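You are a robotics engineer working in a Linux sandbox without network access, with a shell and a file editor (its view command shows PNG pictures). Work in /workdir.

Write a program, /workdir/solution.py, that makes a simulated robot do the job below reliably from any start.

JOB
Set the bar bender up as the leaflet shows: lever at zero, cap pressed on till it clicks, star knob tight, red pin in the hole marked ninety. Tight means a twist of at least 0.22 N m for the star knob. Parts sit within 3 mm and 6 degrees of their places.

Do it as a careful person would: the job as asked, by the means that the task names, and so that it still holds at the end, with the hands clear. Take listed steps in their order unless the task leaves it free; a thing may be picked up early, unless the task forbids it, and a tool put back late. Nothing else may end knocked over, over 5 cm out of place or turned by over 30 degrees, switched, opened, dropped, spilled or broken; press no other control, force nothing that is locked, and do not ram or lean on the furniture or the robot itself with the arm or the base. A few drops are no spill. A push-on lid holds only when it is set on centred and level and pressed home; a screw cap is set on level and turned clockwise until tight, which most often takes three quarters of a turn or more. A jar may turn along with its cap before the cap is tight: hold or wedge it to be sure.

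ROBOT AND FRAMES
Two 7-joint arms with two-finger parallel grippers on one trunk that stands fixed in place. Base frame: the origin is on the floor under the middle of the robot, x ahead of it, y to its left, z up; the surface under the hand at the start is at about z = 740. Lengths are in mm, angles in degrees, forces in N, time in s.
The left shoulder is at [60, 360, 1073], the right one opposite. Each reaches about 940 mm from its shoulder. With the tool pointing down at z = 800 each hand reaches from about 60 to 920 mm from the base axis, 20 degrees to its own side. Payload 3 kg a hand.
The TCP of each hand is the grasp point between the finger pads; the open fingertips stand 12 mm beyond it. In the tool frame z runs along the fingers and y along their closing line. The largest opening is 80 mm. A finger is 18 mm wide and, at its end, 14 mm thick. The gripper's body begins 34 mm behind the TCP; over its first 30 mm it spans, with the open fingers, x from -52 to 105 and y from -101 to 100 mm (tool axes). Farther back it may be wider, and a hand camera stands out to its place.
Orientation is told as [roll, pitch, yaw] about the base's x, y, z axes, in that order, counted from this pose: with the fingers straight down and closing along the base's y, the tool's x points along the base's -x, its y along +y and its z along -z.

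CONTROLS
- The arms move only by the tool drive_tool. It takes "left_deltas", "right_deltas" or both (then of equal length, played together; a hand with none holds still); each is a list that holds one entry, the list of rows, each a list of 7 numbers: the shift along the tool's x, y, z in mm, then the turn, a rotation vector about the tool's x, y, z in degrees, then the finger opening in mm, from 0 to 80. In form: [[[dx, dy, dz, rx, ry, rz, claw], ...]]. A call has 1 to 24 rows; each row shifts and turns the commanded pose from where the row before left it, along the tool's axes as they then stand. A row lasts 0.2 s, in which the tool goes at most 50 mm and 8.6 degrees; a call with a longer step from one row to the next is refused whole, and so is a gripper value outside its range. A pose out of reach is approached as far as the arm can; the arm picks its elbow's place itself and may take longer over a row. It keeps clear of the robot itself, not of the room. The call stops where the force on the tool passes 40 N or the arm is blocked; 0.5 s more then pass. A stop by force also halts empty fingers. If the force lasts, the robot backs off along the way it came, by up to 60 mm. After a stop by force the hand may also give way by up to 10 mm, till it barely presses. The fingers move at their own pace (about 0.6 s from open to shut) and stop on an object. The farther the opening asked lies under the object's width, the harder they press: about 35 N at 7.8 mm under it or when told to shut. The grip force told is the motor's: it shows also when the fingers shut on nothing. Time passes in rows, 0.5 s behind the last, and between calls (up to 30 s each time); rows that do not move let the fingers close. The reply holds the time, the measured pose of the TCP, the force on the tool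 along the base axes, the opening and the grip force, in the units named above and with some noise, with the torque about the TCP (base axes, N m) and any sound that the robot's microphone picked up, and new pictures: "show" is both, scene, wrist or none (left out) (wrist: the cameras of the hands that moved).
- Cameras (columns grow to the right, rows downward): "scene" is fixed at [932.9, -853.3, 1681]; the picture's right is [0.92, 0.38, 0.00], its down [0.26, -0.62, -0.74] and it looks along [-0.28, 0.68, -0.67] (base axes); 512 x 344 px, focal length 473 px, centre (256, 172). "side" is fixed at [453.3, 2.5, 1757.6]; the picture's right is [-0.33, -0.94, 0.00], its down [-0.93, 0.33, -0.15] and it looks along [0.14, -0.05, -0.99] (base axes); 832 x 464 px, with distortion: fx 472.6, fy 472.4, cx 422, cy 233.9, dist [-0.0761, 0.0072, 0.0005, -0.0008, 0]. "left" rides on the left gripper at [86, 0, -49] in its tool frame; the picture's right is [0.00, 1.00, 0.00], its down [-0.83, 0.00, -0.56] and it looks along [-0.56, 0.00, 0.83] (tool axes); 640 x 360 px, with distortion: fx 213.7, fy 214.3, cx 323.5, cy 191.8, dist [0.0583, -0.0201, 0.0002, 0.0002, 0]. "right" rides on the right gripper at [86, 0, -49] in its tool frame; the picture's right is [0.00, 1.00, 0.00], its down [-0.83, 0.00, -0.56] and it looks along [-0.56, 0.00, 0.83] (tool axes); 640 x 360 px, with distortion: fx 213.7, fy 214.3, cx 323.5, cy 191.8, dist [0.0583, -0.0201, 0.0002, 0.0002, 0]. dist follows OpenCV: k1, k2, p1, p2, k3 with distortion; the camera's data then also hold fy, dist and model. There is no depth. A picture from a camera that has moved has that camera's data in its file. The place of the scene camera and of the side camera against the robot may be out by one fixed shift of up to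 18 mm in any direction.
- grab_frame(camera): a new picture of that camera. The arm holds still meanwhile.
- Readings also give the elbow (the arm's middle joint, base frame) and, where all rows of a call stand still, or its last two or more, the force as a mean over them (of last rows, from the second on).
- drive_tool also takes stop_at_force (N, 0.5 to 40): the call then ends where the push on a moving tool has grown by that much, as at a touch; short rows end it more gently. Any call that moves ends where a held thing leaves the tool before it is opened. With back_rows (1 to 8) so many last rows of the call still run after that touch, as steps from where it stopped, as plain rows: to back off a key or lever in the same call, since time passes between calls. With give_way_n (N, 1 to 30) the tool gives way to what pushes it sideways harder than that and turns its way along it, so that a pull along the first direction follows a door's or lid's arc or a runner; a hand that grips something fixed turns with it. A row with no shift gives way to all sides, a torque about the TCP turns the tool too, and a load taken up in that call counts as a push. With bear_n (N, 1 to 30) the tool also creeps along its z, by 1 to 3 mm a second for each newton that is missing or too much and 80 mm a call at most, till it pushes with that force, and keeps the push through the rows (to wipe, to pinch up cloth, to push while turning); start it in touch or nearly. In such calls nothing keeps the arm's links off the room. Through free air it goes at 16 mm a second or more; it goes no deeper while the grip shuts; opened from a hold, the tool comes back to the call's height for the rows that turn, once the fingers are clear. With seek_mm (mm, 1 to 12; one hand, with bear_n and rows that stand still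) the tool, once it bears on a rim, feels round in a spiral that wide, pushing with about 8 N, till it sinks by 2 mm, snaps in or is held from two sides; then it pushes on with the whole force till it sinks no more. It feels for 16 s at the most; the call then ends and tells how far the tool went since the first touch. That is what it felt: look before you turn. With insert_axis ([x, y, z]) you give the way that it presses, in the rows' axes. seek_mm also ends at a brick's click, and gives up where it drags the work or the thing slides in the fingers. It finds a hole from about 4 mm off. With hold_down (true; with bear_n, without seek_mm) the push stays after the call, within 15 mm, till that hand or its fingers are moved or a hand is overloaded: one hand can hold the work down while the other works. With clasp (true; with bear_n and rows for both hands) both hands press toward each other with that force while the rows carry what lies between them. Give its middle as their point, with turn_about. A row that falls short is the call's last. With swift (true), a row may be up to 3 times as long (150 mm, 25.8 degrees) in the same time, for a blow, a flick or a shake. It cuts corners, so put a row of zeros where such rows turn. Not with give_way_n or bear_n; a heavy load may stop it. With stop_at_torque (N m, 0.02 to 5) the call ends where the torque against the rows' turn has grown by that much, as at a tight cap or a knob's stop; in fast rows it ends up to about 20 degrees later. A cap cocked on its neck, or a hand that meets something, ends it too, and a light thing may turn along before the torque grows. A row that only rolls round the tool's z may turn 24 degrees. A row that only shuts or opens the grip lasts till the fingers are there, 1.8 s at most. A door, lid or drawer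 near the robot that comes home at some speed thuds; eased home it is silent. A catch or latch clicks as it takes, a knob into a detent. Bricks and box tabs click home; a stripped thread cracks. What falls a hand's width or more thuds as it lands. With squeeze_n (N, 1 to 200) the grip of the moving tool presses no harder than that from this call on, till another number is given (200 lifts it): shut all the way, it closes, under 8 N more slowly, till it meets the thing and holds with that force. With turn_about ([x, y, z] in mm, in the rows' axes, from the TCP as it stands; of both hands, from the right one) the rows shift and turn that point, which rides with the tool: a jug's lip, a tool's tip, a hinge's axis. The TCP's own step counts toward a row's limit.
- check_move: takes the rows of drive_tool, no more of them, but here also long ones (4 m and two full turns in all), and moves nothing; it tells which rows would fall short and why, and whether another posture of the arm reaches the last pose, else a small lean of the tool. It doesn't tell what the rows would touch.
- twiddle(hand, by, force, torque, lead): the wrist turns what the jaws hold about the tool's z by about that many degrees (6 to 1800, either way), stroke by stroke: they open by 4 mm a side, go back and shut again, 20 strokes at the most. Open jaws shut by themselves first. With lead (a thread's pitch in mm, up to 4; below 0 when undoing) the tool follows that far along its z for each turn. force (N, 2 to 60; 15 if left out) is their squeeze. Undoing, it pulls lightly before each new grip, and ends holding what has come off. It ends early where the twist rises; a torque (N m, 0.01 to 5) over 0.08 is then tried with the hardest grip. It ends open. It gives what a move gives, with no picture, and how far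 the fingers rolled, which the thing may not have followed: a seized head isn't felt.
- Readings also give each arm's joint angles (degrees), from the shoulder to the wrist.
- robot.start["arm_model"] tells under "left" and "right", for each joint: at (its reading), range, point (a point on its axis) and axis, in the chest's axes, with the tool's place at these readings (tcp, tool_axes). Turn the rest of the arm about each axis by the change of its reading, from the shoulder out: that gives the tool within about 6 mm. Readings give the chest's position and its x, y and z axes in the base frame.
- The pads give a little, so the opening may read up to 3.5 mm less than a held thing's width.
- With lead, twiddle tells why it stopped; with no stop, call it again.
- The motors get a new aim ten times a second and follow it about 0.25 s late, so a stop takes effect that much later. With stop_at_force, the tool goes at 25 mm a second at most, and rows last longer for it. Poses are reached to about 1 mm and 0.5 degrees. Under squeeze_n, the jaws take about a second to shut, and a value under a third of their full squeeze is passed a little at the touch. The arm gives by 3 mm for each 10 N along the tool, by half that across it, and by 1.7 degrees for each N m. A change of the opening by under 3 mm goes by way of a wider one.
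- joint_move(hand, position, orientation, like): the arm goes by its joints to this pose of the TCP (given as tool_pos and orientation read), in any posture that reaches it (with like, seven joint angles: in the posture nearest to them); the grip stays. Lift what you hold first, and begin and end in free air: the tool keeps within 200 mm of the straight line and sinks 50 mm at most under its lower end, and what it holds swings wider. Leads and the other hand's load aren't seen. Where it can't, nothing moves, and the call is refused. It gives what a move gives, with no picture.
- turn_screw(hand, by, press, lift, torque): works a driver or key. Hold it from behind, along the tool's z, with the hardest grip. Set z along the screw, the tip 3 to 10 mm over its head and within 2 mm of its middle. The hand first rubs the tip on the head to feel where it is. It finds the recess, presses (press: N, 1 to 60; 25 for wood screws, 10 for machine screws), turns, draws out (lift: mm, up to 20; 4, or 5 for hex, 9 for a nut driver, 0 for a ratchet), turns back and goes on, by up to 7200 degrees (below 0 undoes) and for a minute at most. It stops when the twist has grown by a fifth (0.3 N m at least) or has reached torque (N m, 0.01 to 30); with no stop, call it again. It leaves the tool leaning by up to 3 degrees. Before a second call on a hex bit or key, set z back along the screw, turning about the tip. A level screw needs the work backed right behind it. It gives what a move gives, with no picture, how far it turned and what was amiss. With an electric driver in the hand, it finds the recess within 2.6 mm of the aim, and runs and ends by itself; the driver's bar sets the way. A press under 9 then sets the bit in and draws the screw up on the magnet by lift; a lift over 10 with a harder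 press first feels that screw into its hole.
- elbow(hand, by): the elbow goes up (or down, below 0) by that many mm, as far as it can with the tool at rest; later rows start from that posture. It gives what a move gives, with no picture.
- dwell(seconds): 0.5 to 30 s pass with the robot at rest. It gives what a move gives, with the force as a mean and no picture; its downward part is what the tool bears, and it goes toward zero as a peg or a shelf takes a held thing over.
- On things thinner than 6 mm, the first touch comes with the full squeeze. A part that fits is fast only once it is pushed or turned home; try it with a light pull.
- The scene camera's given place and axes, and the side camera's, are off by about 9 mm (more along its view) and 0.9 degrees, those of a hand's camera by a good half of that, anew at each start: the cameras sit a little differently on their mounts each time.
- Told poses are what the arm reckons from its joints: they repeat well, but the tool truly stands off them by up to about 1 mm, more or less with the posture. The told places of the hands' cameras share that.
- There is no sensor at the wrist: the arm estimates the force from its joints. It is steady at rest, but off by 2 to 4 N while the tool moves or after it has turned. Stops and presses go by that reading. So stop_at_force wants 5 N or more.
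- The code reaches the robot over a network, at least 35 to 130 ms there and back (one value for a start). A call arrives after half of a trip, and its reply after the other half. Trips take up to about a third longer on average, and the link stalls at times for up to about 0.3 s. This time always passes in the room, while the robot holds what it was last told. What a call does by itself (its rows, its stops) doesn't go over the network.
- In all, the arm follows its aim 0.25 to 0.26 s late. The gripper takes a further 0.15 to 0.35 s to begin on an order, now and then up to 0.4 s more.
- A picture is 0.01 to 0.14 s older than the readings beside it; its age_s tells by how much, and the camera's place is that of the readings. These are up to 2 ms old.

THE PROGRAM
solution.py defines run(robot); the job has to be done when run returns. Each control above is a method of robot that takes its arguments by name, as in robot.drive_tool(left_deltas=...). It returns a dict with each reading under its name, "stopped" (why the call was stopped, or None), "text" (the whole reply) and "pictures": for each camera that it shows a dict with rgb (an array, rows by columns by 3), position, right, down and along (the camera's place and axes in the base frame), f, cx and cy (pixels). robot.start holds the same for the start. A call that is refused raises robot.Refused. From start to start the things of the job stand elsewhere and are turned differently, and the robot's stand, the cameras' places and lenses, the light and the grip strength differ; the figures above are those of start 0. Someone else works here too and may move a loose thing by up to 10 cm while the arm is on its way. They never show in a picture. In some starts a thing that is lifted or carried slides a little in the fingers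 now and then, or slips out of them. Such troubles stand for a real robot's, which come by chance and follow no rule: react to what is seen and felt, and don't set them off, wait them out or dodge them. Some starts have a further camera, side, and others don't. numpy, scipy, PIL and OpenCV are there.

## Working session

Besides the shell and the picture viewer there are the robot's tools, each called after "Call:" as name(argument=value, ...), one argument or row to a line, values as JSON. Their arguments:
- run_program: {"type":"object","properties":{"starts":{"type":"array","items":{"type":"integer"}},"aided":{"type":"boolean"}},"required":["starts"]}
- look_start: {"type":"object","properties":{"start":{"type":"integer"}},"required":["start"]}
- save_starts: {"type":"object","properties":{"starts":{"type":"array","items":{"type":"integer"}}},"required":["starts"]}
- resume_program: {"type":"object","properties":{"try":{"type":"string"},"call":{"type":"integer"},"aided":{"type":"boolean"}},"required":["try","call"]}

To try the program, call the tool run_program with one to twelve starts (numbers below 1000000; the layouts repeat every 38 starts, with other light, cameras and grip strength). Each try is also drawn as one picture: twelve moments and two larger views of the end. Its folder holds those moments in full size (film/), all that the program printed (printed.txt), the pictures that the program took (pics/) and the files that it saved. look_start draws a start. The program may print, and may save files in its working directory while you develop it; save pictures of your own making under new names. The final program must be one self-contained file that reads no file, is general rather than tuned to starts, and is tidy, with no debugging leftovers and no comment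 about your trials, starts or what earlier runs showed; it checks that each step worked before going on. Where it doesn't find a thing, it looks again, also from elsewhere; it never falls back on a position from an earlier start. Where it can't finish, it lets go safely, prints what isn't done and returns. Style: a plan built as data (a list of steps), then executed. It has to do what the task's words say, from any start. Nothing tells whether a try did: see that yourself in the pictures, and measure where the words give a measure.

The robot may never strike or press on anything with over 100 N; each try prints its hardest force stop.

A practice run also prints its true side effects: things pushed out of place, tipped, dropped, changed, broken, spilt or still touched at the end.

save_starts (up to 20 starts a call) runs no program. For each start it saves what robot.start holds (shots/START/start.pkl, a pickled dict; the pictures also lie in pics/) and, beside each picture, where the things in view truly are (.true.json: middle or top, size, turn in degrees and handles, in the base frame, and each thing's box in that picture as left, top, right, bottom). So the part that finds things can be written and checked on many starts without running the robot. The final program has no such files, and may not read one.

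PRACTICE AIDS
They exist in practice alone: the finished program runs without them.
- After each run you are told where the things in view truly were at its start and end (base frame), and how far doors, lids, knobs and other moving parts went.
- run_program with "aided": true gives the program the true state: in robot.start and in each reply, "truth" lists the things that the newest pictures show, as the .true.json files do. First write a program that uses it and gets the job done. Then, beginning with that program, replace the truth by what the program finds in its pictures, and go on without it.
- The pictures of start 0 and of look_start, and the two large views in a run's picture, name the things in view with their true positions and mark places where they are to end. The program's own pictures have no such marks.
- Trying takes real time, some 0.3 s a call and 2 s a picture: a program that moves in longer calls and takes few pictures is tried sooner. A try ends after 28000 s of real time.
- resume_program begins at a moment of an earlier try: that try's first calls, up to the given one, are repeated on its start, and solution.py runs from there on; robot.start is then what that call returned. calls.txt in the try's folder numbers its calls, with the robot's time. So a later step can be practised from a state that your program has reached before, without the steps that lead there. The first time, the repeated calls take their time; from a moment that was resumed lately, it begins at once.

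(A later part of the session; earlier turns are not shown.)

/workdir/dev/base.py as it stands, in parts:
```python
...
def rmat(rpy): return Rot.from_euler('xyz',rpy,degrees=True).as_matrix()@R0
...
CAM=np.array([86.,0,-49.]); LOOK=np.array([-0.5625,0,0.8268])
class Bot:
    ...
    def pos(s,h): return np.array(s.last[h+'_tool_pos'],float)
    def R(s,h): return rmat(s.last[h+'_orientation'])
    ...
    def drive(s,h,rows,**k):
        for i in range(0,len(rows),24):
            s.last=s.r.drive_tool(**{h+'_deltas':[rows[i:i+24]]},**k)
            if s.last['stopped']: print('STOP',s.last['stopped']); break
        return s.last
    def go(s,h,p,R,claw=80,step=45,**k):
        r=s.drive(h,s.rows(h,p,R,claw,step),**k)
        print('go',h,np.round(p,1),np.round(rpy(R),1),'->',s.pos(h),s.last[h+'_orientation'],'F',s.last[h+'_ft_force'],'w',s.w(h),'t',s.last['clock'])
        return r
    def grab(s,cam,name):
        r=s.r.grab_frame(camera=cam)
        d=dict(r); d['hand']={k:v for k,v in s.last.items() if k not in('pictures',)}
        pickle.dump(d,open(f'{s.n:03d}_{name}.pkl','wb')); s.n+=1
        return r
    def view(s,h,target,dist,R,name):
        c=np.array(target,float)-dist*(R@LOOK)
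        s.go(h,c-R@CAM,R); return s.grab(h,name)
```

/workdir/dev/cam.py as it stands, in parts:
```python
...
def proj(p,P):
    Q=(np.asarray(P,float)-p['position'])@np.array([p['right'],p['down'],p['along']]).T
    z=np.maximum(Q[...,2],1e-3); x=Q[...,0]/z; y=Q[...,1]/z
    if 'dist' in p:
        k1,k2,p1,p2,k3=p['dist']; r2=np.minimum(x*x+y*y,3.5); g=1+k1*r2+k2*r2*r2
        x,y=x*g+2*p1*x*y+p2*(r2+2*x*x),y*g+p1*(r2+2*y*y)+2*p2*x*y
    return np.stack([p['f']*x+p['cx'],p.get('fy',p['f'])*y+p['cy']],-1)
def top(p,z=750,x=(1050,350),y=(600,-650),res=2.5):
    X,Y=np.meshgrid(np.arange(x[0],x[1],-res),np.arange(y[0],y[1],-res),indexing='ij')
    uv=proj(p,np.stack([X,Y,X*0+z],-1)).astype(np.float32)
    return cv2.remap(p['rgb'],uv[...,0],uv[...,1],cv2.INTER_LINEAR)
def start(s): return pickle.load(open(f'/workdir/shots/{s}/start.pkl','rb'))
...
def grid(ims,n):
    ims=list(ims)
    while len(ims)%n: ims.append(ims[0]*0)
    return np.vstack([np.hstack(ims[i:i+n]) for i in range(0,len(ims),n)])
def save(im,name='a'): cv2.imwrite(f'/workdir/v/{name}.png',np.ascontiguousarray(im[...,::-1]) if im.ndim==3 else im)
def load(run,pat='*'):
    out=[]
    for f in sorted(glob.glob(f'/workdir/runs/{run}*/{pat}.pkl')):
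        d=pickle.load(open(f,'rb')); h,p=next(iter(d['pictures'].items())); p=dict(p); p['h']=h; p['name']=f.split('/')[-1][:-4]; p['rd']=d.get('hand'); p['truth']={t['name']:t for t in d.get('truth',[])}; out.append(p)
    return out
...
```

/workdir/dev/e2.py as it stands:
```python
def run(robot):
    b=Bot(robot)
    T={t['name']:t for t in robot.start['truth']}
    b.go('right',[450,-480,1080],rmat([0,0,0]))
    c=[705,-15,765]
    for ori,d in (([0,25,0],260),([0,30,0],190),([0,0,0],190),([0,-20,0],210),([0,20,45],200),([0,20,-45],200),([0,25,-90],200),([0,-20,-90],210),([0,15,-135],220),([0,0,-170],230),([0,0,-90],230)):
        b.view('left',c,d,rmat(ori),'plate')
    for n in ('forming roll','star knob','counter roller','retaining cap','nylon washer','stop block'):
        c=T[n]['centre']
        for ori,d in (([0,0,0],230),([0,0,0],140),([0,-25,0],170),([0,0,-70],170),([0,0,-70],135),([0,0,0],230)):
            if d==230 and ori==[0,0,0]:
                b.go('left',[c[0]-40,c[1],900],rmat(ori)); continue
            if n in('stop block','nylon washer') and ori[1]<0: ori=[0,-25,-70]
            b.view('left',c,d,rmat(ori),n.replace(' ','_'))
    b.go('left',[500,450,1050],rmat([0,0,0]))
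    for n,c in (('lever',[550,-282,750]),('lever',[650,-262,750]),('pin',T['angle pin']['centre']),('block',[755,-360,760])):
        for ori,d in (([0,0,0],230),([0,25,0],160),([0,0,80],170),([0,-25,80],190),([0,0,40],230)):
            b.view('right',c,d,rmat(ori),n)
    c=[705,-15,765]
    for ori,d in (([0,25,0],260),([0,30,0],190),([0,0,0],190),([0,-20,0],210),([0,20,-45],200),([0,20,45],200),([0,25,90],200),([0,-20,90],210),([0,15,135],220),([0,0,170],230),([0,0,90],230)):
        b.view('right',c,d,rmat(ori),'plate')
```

View /workdir/v/a.png

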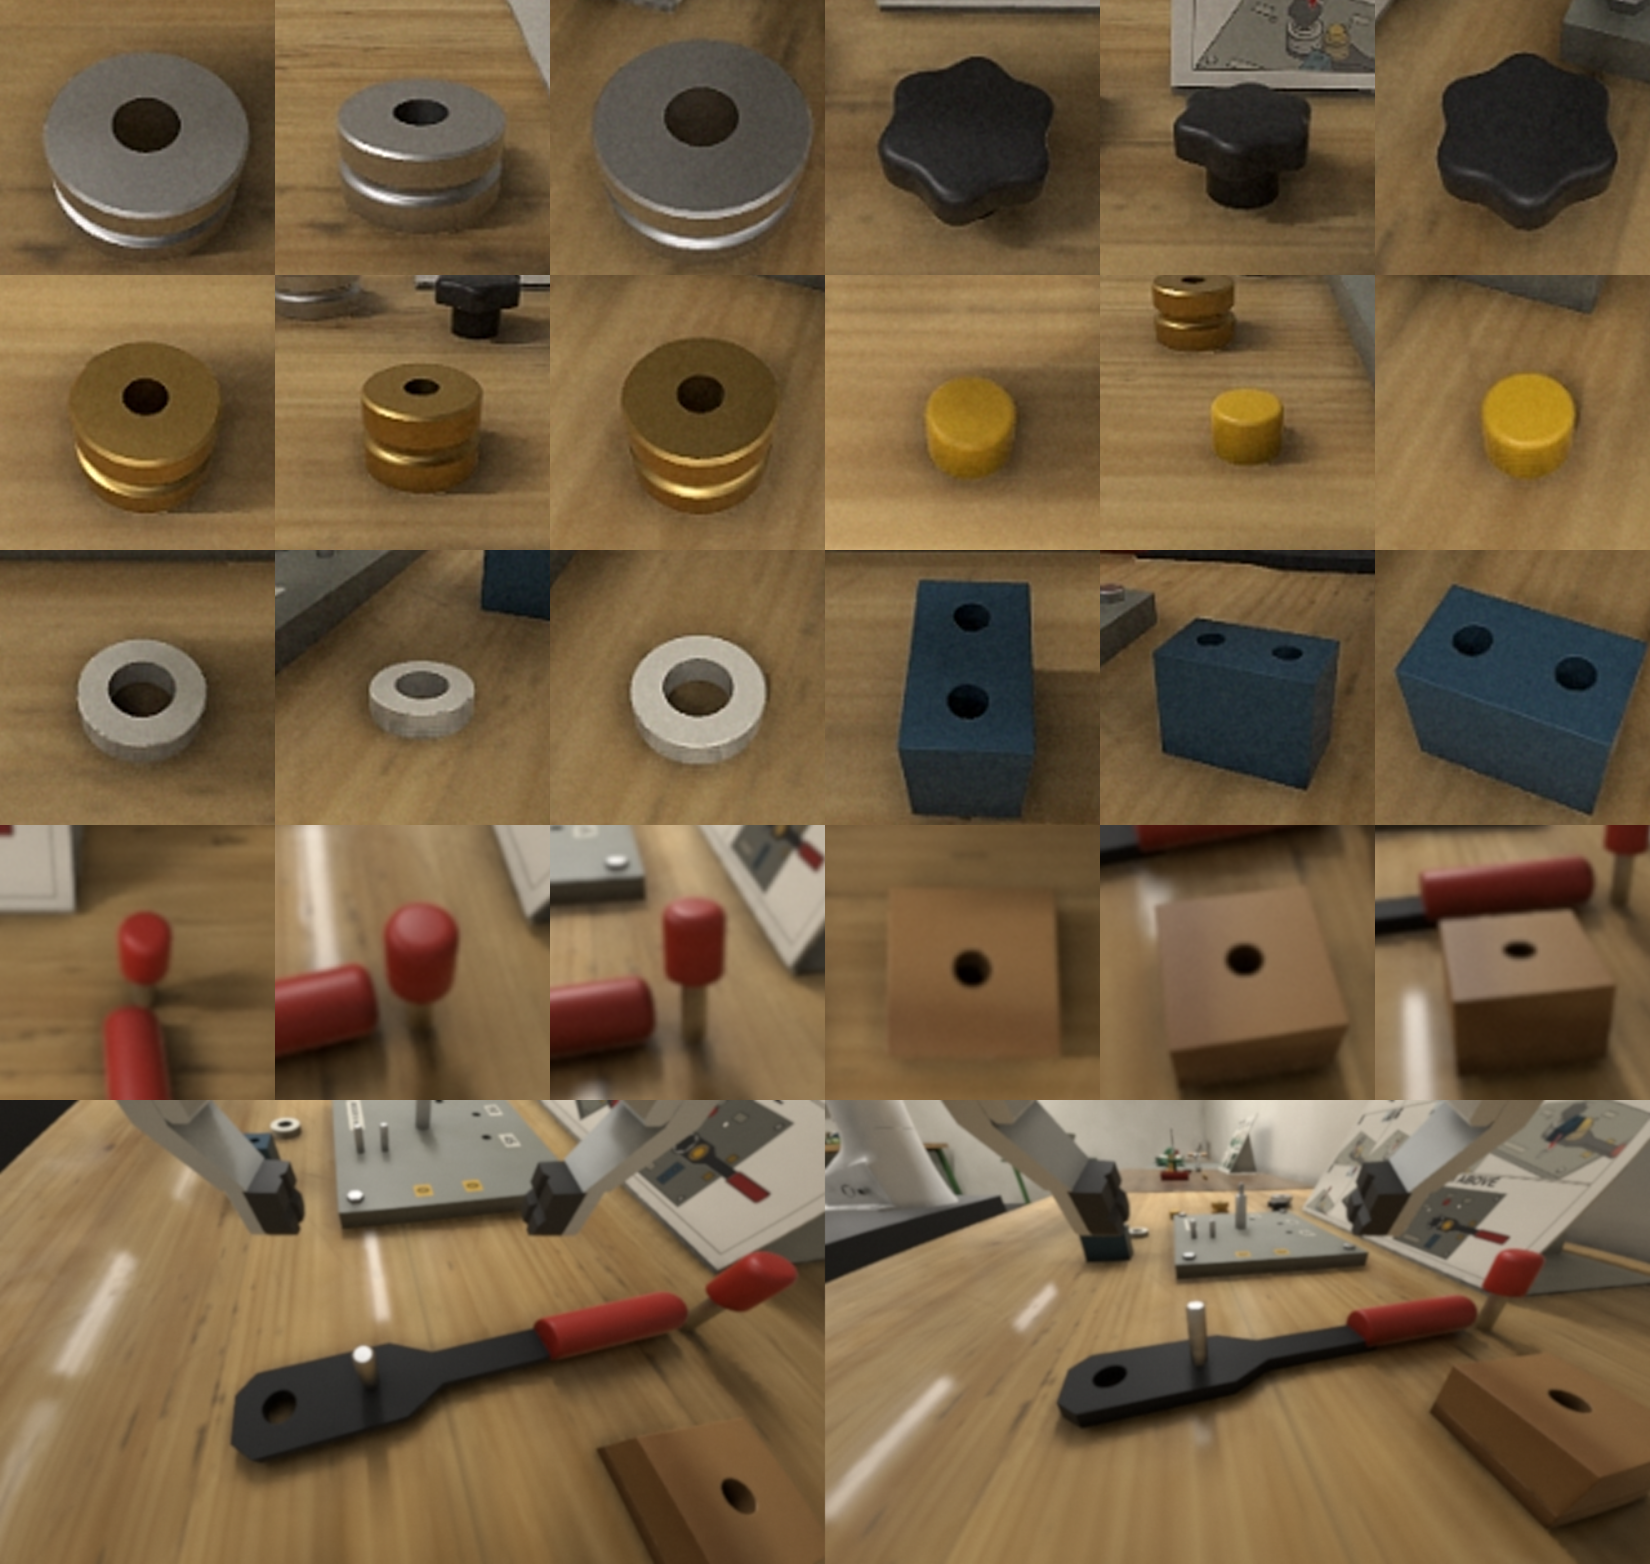

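```bash
cd /workdir/dev; python3 -c "
from cam import *
from base import *
np.set_printoptions(suppress=True,precision=2,linewidth=150)
L=load('003')
for p in L[:12]+L[-14:]:
    h=p['h'];R=rmat(p['rd'][h+'_orientation']);t=np.array(p['rd'][h+'_tool_pos'])
    C=R.T@np.array([p['right'],p['down'],p['along']]).T
    print(h,R.T@(p['position']-t),Rot.from_matrix(C).as_euler('ZXY',degrees=True),p['age_s'])
for s in range(5):
  d=start(s)
  for h in('left','right'):
    p=d['pictures'][h];R=rmat(d[h+'_orientation']);t=np.array(d[h+'_tool_pos'])
    C=R.T@np.array([p['right'],p['down'],p['along']]).T
    print(s,h,R.T@(p['position']-t),Rot.from_matrix(C).as_euler('ZXY',degrees=True))
L=load('003','*plate')
ims=[top(L[i],z=756,x=(840,580),y=(130,-170),res=0.4) for i in (2,8)]
save(grid(ims,2))
"
```

```text
left [ 86.82   0.22 -48.41] [ 90.06 -34.13   0.09] 0.122
left [ 87.3    0.31 -48.42] [ 90.02 -34.19  -0.01] 0.095
left [ 88.09  -0.33 -49.25] [ 90.17 -34.08   0.02] 0.109
left [ 86.86  -0.52 -49.73] [ 90.07 -34.3    0.12] 0.104
left [ 86.48   1.3  -48.57] [ 90.   -34.24  -0.  ] 0.103
left [ 87.03   0.39 -48.64] [ 89.99 -34.2    0.05] 0.11
left [ 87.18   0.51 -48.27] [ 90.1  -34.15   0.15] 0.113
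left [ 86.68  -1.17 -49.35] [ 89.94 -34.21  -0.03] 0.094
left [ 84.26  -1.03 -48.84] [ 89.96 -34.22   0.01] 0.117
left [ 84.6   -0.38 -49.4 ] [ 89.97 -34.19  -0.14] 0.103
left [ 86.05  -1.21 -49.11] [ 90.03 -34.25  -0.07] 0.105
left [ 87.19   0.32 -48.45] [ 90.06 -34.16   0.11] 0.103
right [ 86.62  -0.12 -49.3 ] [ 90.04 -34.28  -0.03] 0.122
right [ 85.96  -0.05 -49.55] [ 90.03 -34.19  -0.06] 0.114
right [ 85.71  -0.67 -49.35] [ 90.01 -34.2   -0.02] 0.108
right [ 86.05  -0.71 -48.42] [ 89.96 -34.12   0.  ] 0.109
right [ 85.81  -0.76 -49.48] [ 90.01 -34.19   0.05] 0.112
right [ 86.6   -0.43 -48.2 ] [ 89.99 -34.1    0.02] 0.103
right [ 85.48  -0.39 -49.27] [ 90.04 -34.14  -0.03] 0.115
right [ 84.56  -0.36 -49.35] [ 89.81 -34.17  -0.  ] 0.114
right [ 85.75  -0.18 -49.35] [ 90.05 -34.16   0.07] 0.103
right [ 85.81  -0.48 -49.11] [ 90.05 -34.23   0.04] 0.12
right [ 86.36   0.07 -49.34] [ 90.17 -34.28   0.04] 0.12
right [ 86.63   0.26 -48.58] [ 90.09 -34.28   0.02] 0.103
right [ 86.3    0.26 -49.1 ] [ 90.02 -34.24   0.03] 0.109
right [ 86.28  -0.67 -48.95] [ 90.   -34.23   0.03] 0.12
0 left [ 87.3    0.45 -48.8 ] [ 90.07 -34.18   0.01]
0 right [ 85.8  -0.6 -49. ] [ 89.98 -34.17   0.02]
1 left [ 87.3    1.15 -49.3 ] [ 89.95 -34.29  -0.02]
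1 right [ 85.79  -0.6  -49.25] [ 89.86 -34.34  -0.07]
2 left [ 87.   -1.5 -49. ] [ 90.05 -34.22   0.13]
2 right [ 85.5    0.15 -49.1 ] [ 90.02 -34.27   0.03]
3 left [ 86.71  -1.35 -49.15] [ 89.98 -34.18  -0.  ]
3 right [ 85.2    0.05 -49.1 ] [ 90.02 -34.23  -0.05]
4 left [ 85.3   0.4 -49.1] [ 89.97 -34.23  -0.09]
4 right [ 86.59   0.3  -48.95] [ 90.02 -34.33  -0.01]
```

View /workdir/v/a.png

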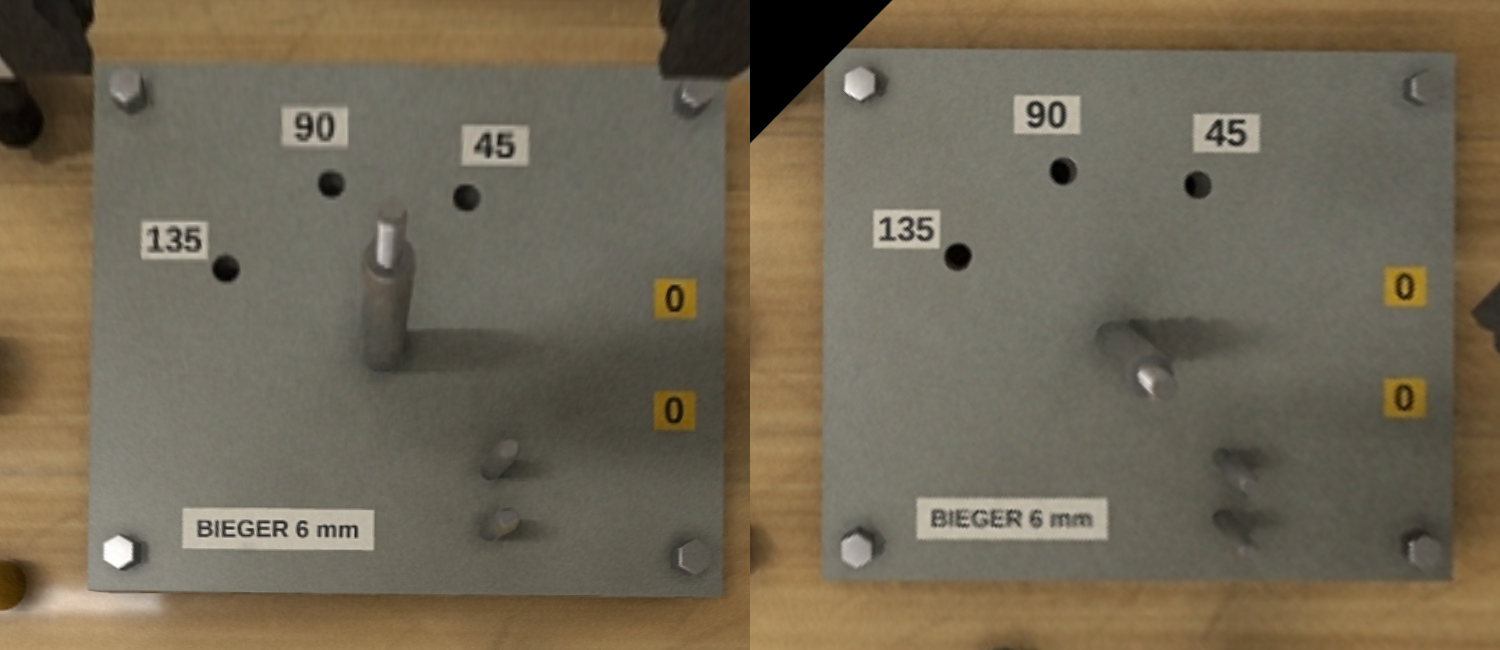

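```bash
cd /workdir/dev; cat > ba0.py <<'E'
from cam import *
from base import *
from scipy.optimize import least_squares
np.set_printoptions(suppress=True,precision=2,linewidth=170)
L=load('003','*plate')
L=[p for i,p in enumerate(L) if i not in(1,6,12,17)]
def rect(cx,cy,a,b,n=3,z=0):
    P=[];T=[]
    for (dx,dy,l,w) in((1,0,a,b),(0,1,b,a),(-1,0,a,b),(0,-1,b,a)):
        k=max(3,int(w/n))
        for s in np.linspace(-w/2+2.5,w/2-2.5,k):
            P.append([cx+dx*l/2-dy*s,cy+dy*l/2+dx*s,z]);T.append([-dy,dx,0])
    return np.array(P),np.array(T,float)
def circ(cx,cy,r,z=0,n=16):
    a=np.arange(n)*2*np.pi/n
    return np.c_[cx+r*np.cos(a),cy+r*np.sin(a),a*0+z],np.c_[-np.sin(a),np.cos(a),a*0]
g0=np.array([90,28.8,82.8,-42.8,44.4,85,15,26, 21.2,-114.4,-23.2,-114.4,15,16, -71.4,42.8,16,76, 67.6,22.4,62,-31.6,33.2,64.4,5.3, 210,250.])
def rectn(c,a,b,a0,b0,n):
    P,T=rect(0,0,a0,b0,n); return P*[a/a0,b/b0,1]+[*c,0],T
def model(g):
    E=[rectn(g[2*i:2*i+2],g[6],g[7],15,26,3) for i in range(3)]+[rectn(g[8+2*i:10+2*i],g[12],g[13],15,16,3) for i in range(2)]+[rectn(g[14:16],g[16],g[17],16,76,4)]+[circ(*g[18+2*i:20+2*i],g[24]) for i in range(3)]+[rectn([10,-9],g[25],g[26],210,250,10)]
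    col=[[1,1,1]]*3+[[1,.3,-1.3]]*2+[[1,1,1]]+[[-1,-1,-1]]*3+[[-1,0,1]]
    return np.vstack([e[0] for e in E]),np.vstack([e[1] for e in E]),np.vstack([[c]*len(e[0]) for e,c in zip(E,col)])
def setpose(p,R,t):
    q=dict(p);q['right'],q['down'],q['along']=R.T;q['position']=t;return q
def camR(p):
    return Rot.from_matrix(np.array([p['right'],p['down'],p['along']]).T).as_matrix()
def measure(p,P,T,C,rng):
    im=p['rgb'].astype(np.float32)
    u=proj(p,P);t=proj(p,P+T*.1)-u;t/=np.linalg.norm(t,axis=1)[:,None];n=np.c_[-t[:,1],t[:,0]]
    s=np.arange(-rng-1.5,rng+1.6,.5)
    pr=0
    for k in(-1,0,1):
        q=(u[:,None]+n[:,None]*s[None,:,None]+k*t[:,None]).astype(np.float32)
        pr=pr+cv2.remap(im,q[...,0],q[...,1],cv2.INTER_LINEAR)/3
    pr=(pr*C[:,None]).sum(-1)/np.linalg.norm(C,axis=1)[:,None]
    from scipy.ndimage import gaussian_filter1d
    d=-gaussian_filter1d(pr,1.5,axis=1,order=1)*2
    i=d[:,2:-2].argmax(1)+2;r=np.arange(len(i));a,b,c=d[r,i-1],d[r,i],d[r,i+1]
    off=s[i]+.5*.5*(a-c)/np.minimum(a-2*b+c,-1e-6)
    ok=(b>4)&(b>=a)&(b>=c)&(u[:,0]>8)&(u[:,0]<632)&(u[:,1]>8)&((u[:,1]<245)|((abs(u[:,0]-323)<70)&(u[:,1]<352)))
    return u+n*off[:,None],n,ok
def wp(p,x): return setpose(p,camR(p)@Rot.from_rotvec(x[3:]/200).as_matrix(),p['position']+x[:3])
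if __name__=='__main__':
    g=g0.copy();Q=[]
    for p in L:
        q=dict(p);q['position']=p['position']-[704,-19,756]
        P,T,C=model(g)
        for rng in(12,8,4,2):
            m,n,ok=measure(q,P,T,C,rng)
            r=least_squares(lambda x:((proj(wp(q,x),P)-m)*n).sum(1)[ok],np.zeros(6),loss='cauchy',f_scale=rng/4)
            q=wp(q,r.x)
        print(p['name'],ok.sum(),np.median(abs(r.fun)));Q.append(q)
    for it in range(2):
        P,T,C=model(g);M=[measure(q,P,T,C,2) for q in Q]
        def f(x):
            P=model(x[:27])[0]
            return np.concatenate([((proj(wp(q,x[27+6*i:33+6*i]),P)-M[i][0])*M[i][1]).sum(1)[M[i][2]] for i,q in enumerate(Q)]+[[10*(x[25]+x[26]-460)]])
        r=least_squares(f,np.r_[g,np.zeros(6*len(Q))],loss='cauchy',f_scale=.3,max_nfev=12)
        g=r.x[:27];Q=[wp(q,r.x[27+6*i:33+6*i]) for i,q in enumerate(Q)];print(g,np.median(abs(r.fun)))
    pickle.dump((g,Q,L),open('ba0.pkl','wb'))
    a=np.radians(34.22);Cn=np.array([[0,1,0],[-np.cos(a),0,-np.sin(a)],[-np.sin(a),0,np.cos(a)]]).T
    for h in('left','right'):
      for mode in('cam','tool'):
        idx=[i for i,p in enumerate(L) if p['h']==h]
        def told(p):
            if mode=='cam': return camR(p),p['position']
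            R=rmat(p['rd'][h+'_orientation']);return R@Cn,p['rd'][h+'_tool_pos']+R@CAM
        def f(x):
            o=[];Rp=Rot.from_rotvec(x[9:12],degrees=True).as_matrix()
            for i in idx:
                R,t=told(L[i]);t=t+R@x[:3];R=R@Rot.from_rotvec(x[3:6],degrees=True).as_matrix()
                c=camR(Q[i]).T@(-Q[i]['position'])*(1+x[12]/100)
                o.append(np.r_[t+R@c-x[6:9],Rot.from_matrix(R@camR(Q[i]).T@Rp.T).as_rotvec(degrees=True)*2])
            return np.ravel(o)
        r=least_squares(f,np.r_[np.zeros(6),704,-19,756,0,0,0,0]);print(h,mode,r.x);print(r.fun.reshape(-1,6).T)
E
time python3 ba0.py
```

```text
000_plate 284 0.328421371110051
002_plate 284 0.296656152318481
003_plate 277 0.28096397236582615
004_plate 287 0.22338815050597027
005_plate 271 0.22995575442812088
007_plate 283 0.28092282018183645
008_plate 284 0.22437932262768845
009_plate 288 0.20211648281042738
010_plate 293 0.27652454835788937
055_plate 290 0.41493672675410864
057_plate 288 0.3978829902231421
058_plate 275 0.3283733651346189
059_plate 275 0.5494154163607189
060_plate 282 0.39629311405588225
062_plate 278 0.3013941405566578
063_plate 286 0.46561723686328454
064_plate 296 0.4488531013193148
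065_plate 281 0.36594077617859166
[  89.54   28.34   82.63  -42.98   43.99   83.68   15.54   26.44   22.02 -114.6   -22.26 -114.61   15.44   16.08  -70.49   41.27   16.32   75.71   67.05   21.73   61.81
  -31.9    32.88   63.18    4.98  210.86  250.73] 0.13458513873270658
[  87.88   27.54   81.17  -42.3    43.24   81.71   15.22   25.9    21.91 -112.46  -21.42 -112.48   15.11   15.74  -68.77   40.12   15.98   74.16   65.88   21.05   60.8
  -31.46   32.4    61.66    4.89  206.45  245.66] 0.13301991418277134
left cam [  1.61   1.74   6.13  -0.28   0.32  -0.12 703.43 -20.11 755.83   0.01  -0.03  -0.2    1.1 ]
[[-0.16 -0.86  0.86 -0.01 -0.08  0.45 -0.18  0.01 -0.02]
 [ 0.28 -0.37 -0.73  0.4  -0.04  0.36 -0.73  0.27  0.57]
 [-0.18 -0.02  0.54 -0.15  0.08 -0.2  -0.59  0.58 -0.06]
 [-0.09 -0.03  0.12 -0.01  0.04  0.08 -0.05  0.07 -0.14]
 [ 0.06  0.1   0.02 -0.11 -0.11  0.07  0.07 -0.08 -0.02]
 [ 0.05 -0.32 -0.04 -0.02  0.14  0.25  0.22 -0.08 -0.2 ]]
left tool [  1.35   2.12   5.29  -0.28   0.37  -0.18 704.96 -20.29 756.3   -0.02  -0.05  -0.09   1.32]
[[ 0.11  0.18  0.09 -0.02 -0.08  0.01 -0.09 -0.18 -0.02]
 [-0.11  0.32 -0.42  0.14 -0.13 -0.14 -0.16 -0.2   0.7 ]
 [ 0.02  0.07 -0.05  0.07  0.11 -0.23 -0.01  0.25 -0.23]
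 [-0.08  0.02 -0.06  0.07  0.08  0.13 -0.01 -0.14 -0.01]
 [-0.06 -0.13  0.24  0.03 -0.1   0.07  0.09 -0.03 -0.11]
 [ 0.07 -0.03 -0.15 -0.07  0.05  0.14  0.09 -0.02 -0.09]]
right cam [  2.51   4.04  -3.13  -0.16  -0.21  -0.01 705.05 -21.23 756.53   0.02  -0.01  -0.11   2.08]
[[-0.66 -0.99  0.24  0.78  0.3   0.25  0.04 -0.13  0.18]
 [-0.15 -0.01  0.02 -0.15  0.14 -0.1  -0.08  0.11  0.22]
 [-0.37 -0.88  0.16 -0.26  0.3   0.37  0.04  0.44  0.2 ]
 [-0.27 -0.07  0.02  0.08  0.02  0.26  0.08 -0.32  0.2 ]
 [ 0.05  0.1   0.28 -0.38 -0.09  0.29 -0.12 -0.16  0.05]
 [ 0.1  -0.08 -0.01  0.41 -0.03 -0.35 -0.14 -0.01  0.1 ]]
right tool [  2.38   4.08  -3.33  -0.13  -0.18  -0.13 704.97 -20.8  756.56  -0.02  -0.08   0.01   2.21]
[[-0.02  0.01  0.14 -0.1   0.22  0.26 -0.08 -0.18 -0.25]
 [ 0.11 -0.16  0.13  0.34 -0.29 -0.2  -0.06  0.09  0.05]
 [ 0.06  0.04 -0.15 -0.15  0.02 -0.13  0.09  0.13  0.09]
 [-0.2  -0.11 -0.05  0.04 -0.    0.17  0.06 -0.12  0.22]
 [ 0.02  0.04  0.3  -0.2  -0.03  0.1  -0.12 -0.15  0.05]
 [ 0.04 -0.13  0.06  0.06  0.05 -0.15  0.03 -0.01  0.06]]
real	0m10.592s
user	0m14.000s
sys	0m0.216s
```

```bash
cd /workdir/dev; cat > ba1.py <<'E'
from ba0 import *
g,Q,L=pickle.load(open('ba0.pkl','rb'))
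k=460/(g[25]+g[26])
for q in Q: q['position']=q['position']*k-[0,1,0]
def elev(p,c,w=20,z=(-10,75),res=.15):
    d=np.array(c[:2])-p['position'][:2];d/=np.linalg.norm(d);e=np.array([d[1],-d[0],0])
    Z,S=np.meshgrid(np.arange(z[1],z[0],-res),np.arange(-w,w,res),indexing='ij')
    uv=proj(p,np.array(c)+S[...,None]*e+Z[...,None]*[0,0,1]).astype(np.float32)
    im=cv2.remap(p['rgb'],uv[...,0],uv[...,1],cv2.INTER_CUBIC)
    im=np.clip((im.astype(float)-30)*1.7,0,255).astype(np.uint8)
    for zz in range(0,z[1],10):
        r=int((z[1]-zz)/res);im[r,::6]=(0,255,0);cv2.putText(im,str(zz),(0,r),0,.4,(0,255,0))
    for s in(-10,-5,0,5,10): im[::6,int(round((s+w)/res))]=(255,0,0)
    return im
if __name__=='__main__':
    a=np.hstack([elev(Q[i],[0,0,0]) for i in(1,2,5,8,11,14)])
    b=np.hstack([elev(Q[i],c,z=(-10,35)) for c in([-48,-43.5,0],[-72,-43.5,0]) for i in(2,5,14)])
    save(np.vstack([a,b]))
E
python3 ba1.py
```

```text
(no output)
```

View /workdir/v/a.png

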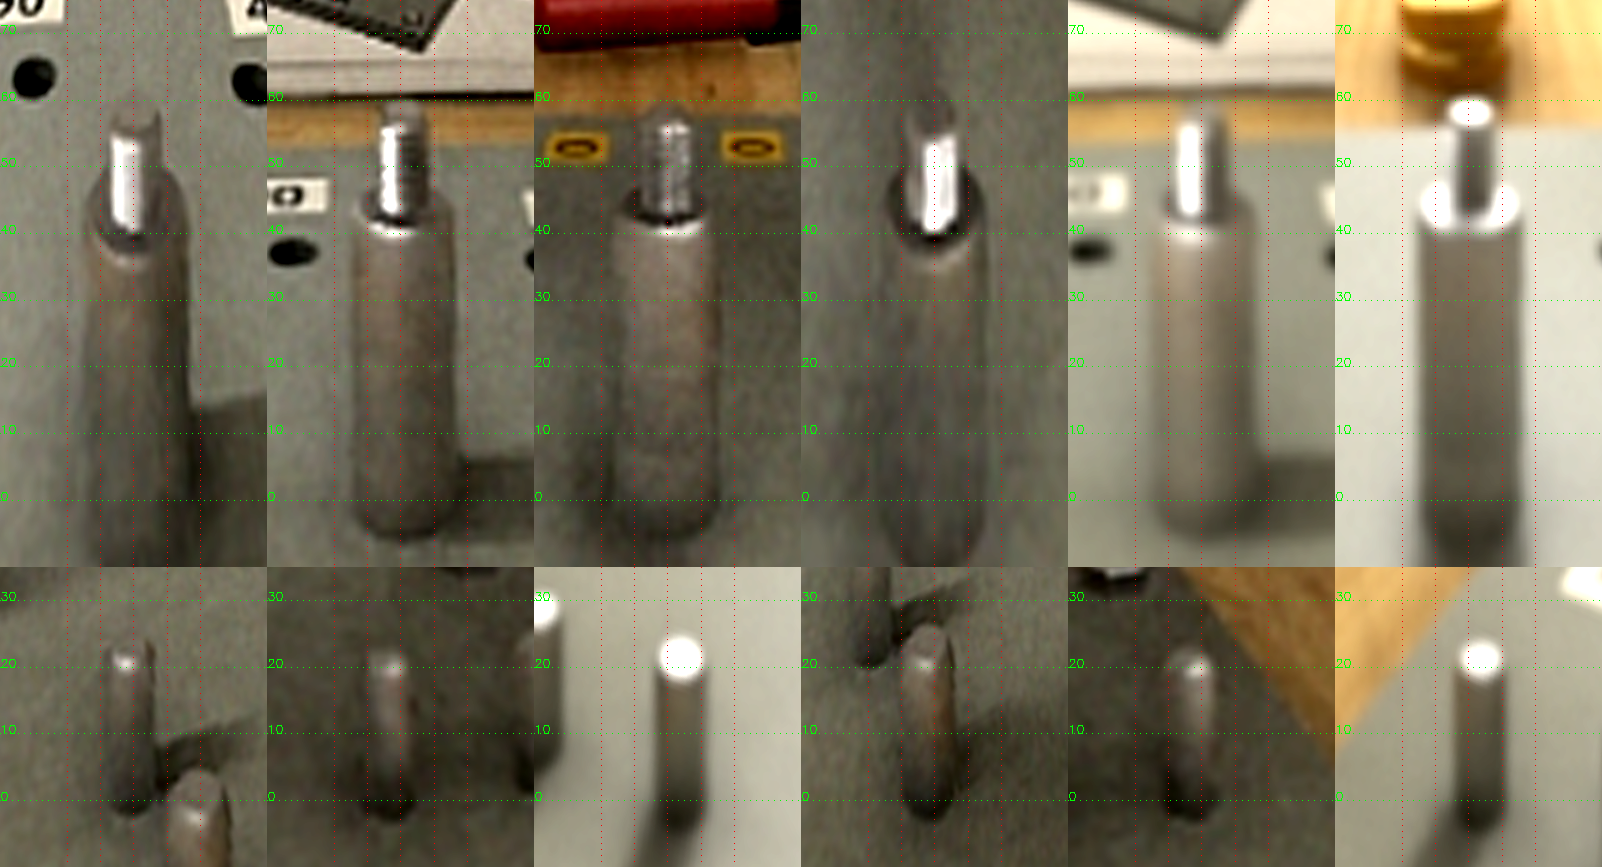

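```bash
cd /workdir/dev; cat > ba2.py <<'E'
from ba1 import *
a=np.radians(34.22);Cn=np.array([[0,1,0],[-np.cos(a),0,-np.sin(a)],[-np.sin(a),0,np.cos(a)]]).T
X={'left':np.array([1.35,2.12,5.29,-.28,.37,-.18]),'right':np.array([2.38,4.08,-3.33,-.13,-.18,-.13])}
def fix(p):
    h=p['h'];x=X[h];R=rmat(p['rd'][h+'_orientation']);t=p['rd'][h+'_tool_pos']+R@CAM;R=R@Cn
    return setpose(p,R@Rot.from_rotvec(x[3:6],degrees=True).as_matrix(),t+R@x[:3]-[0,0,740.3])
def plan(p,c,yaw,xr,yr,res=.15,step=5,gain=1.3):
    Y,Xx=np.meshgrid(np.arange(yr[1],yr[0],-res),np.arange(xr[0],xr[1],res),indexing='ij')
    R=Rot.from_euler('z',yaw,degrees=True).as_matrix()
    uv=proj(p,np.array(c)+np.stack([Xx,Y,0*Y],-1)@R.T).astype(np.float32)
    im=cv2.remap(p['rgb'],uv[...,0],uv[...,1],cv2.INTER_CUBIC);im=np.clip(im*float(gain),0,255).astype(np.uint8)
    for v in range(-300,300,step):
        if xr[0]<v<xr[1]:
            c_=int(round((v-xr[0])/res));im[::6,c_]=(0,255,0)
            if v%10==0:cv2.putText(im,str(v),(c_,10),0,.35,(0,255,0))
        if yr[0]<v<yr[1]: im[int(round((yr[1]-v)/res)),::6]=(0,255,0) if v else (255,0,0)
    return im
if __name__=='__main__':
    L=[fix(p) for p in load('003','*lever')]
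    e=np.array([682-106.5*np.cos(np.radians(5)),-292-106.5*np.sin(np.radians(5)),10])
    A=[plan(L[i],e,5,(-30,240),(-28,28),1/6,10,2) for i in(6,7)]
    p=L[8];res=1/6
    Z,S=np.meshgrid(np.arange(55,-5,-res),np.arange(-30,240,res),indexing='ij')
    uv=proj(p,e*[1,1,0]+S[...,None]*[np.cos(.0873),np.sin(.0873),0]+Z[...,None]*[0,0,1]).astype(np.float32)
    im=np.clip(cv2.remap(p['rgb'],uv[...,0],uv[...,1],cv2.INTER_CUBIC)*1.6,0,255).astype(np.uint8);im[::6,::60]=(0,255,0);im[30::60,::6]=(0,255,0);A.append(im)
    B=[];C=[]
    for n,i in(('forming roll',3),('star knob',3),('counter roller',3),('nylon washer',3),('stop block',3)):
        p=fix(load('003','*'+n.replace(' ','_'))[i]);t=p['truth'][n];B.append(plan(p,[*t['centre'][:2],t['size'][2]],t['yaw'],(-27,27),(-27,27),1/6))
    for n,f,i in(('forming roll',0,1),('star knob',0,1),('counter roller',0,1),('retaining cap',0,1),('angle pin','pin',3)):
        p=fix(load('003','*'+(f or n.replace(' ','_')))[i]);t=p['truth'][n];C.append(elev(p,[*t['centre'][:2],0],27,(-10,62),1/6))
    save(np.vstack(A+[np.hstack(B),np.hstack(C)]))
E
python3 ba2.py
```

```text
(no output)
```

View /workdir/v/a.png

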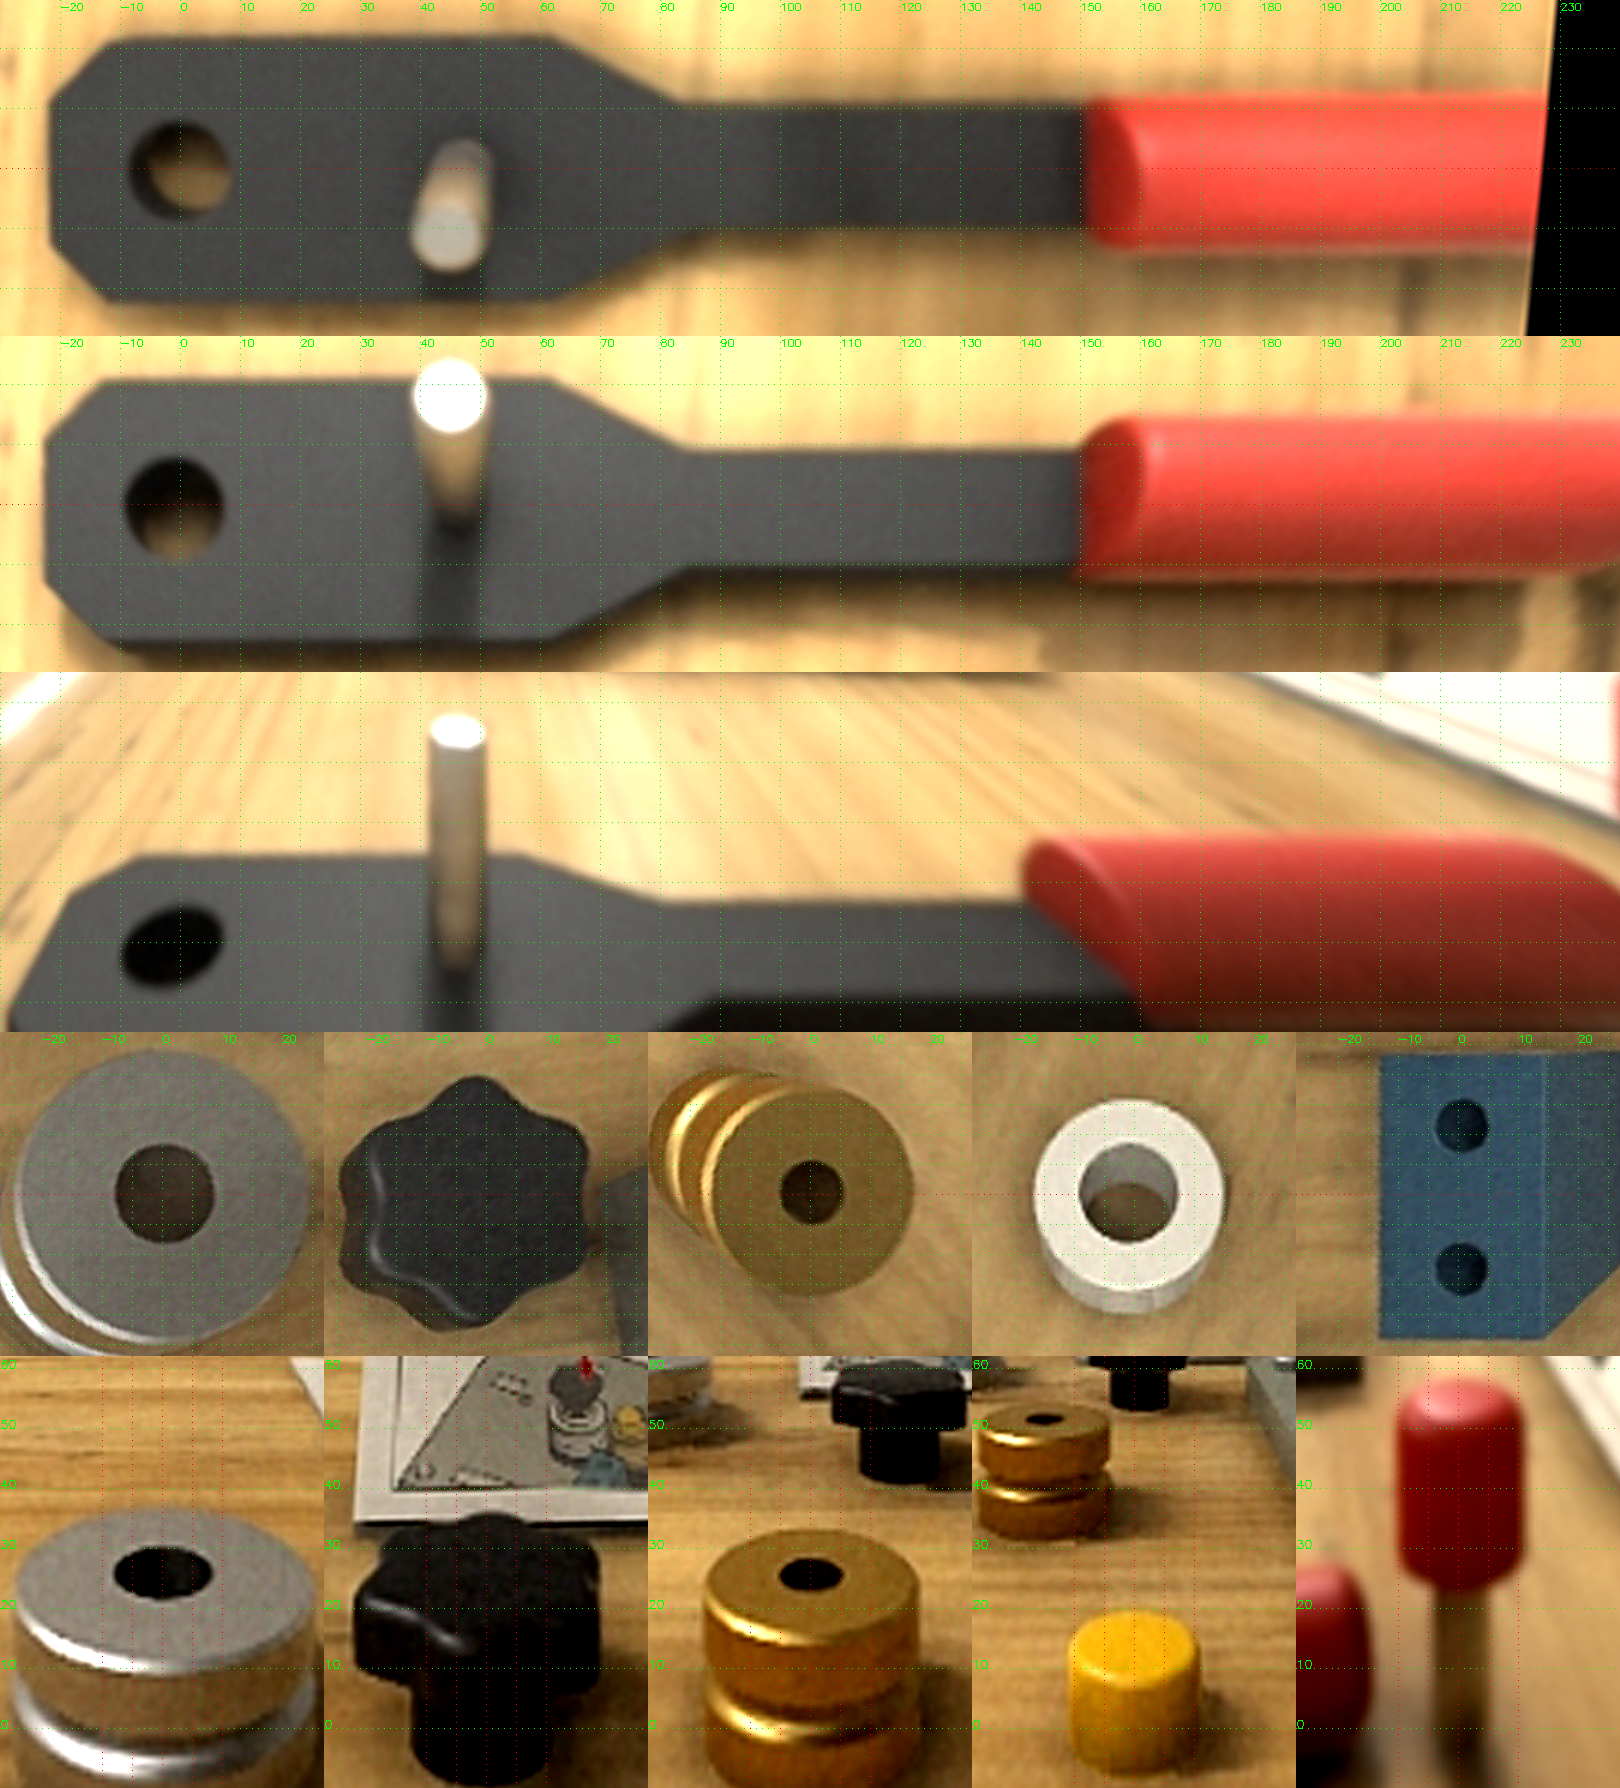

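```bash
cd /workdir; cat > dev/e3.py <<'E'
def run(robot):
    b=Bot(robot); np.set_printoptions(suppress=True,precision=2)
    def rel(h,row,n=1,**k):
        p0,Ra=b.pos(h),b.R(h); t=b.last['clock']
        b.drive(h,[[*row,80]]*n,**k)
        print('rel',row,n,k,Ra.T@(b.pos(h)-p0),Rot.from_matrix(Ra.T@b.R(h)).as_rotvec(degrees=True),b.pos(h),b.last[h+'_orientation'],b.last[h+'_ft_force'],round(b.last['clock']-t,1))
    b.go('right',[450,-480,1080],rmat([0,0,0]))
    b.go('left',[705,-20,900],rmat([0,0,-20]))
    for i in range(3): rel('left',[0]*6)
    for i in range(3): rel('left',[.3,0,0,0,0,0])
    for i in range(3): rel('left',[-.3,0,0,0,0,0])
    for i in range(3): rel('left',[0,.5,0,0,0,0])
    for i in range(3): rel('left',[0,-.5,0,0,0,0])
    for i in range(2): rel('left',[0,0,0,0,0,.3])
    for i in range(2): rel('left',[0,0,0,0,0,-.3])
    for i in range(3): b.go('left',[705,-20,900],rmat([0,0,-20]))
    for i in range(4): rel('left',[0,0,2,0,0,0],2)
    rel('left',[0,0,3,0,0,0],5,stop_at_force=8)
    rel('left',[0,0,-10,0,0,0],3)
    r=robot.check_move(left_deltas=[[[0,0,50,0,0,0,80],[-200,0,0,0,0,0,80]]]); print({k:v for k,v in r.items() if k!='truth'})
    r=robot.check_move(left_deltas=[[[0,0,50,0,0,0,80]]]); print({k:v for k,v in r.items() if k!='truth'})
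    r=robot.check_move(left_deltas=[[[0,0,0,0,0,-170,80]]]); print({k:v for k,v in r.items() if k!='truth'})
    b.go('left',[550,250,1000],rmat([0,0,-90]))
    R=rmat([0,-55.8,-90])
    b.view('left',[550,-130,950],290,R,'hand')
    for yaw,w in((0,80),(45,30),(90,80),(90,30),(180,30)):
        b.go('right',[550,-130,910],rmat([0,0,yaw]),w); b.grab('left','hand')
    b.go('right',[550,-130,1060],rmat([0,0,180]),w); b.grab('left','hand')
    b.grab('right','own')
E
cat dev/base.py dev/e3.py > solution.py
```

```text
(no output)
```

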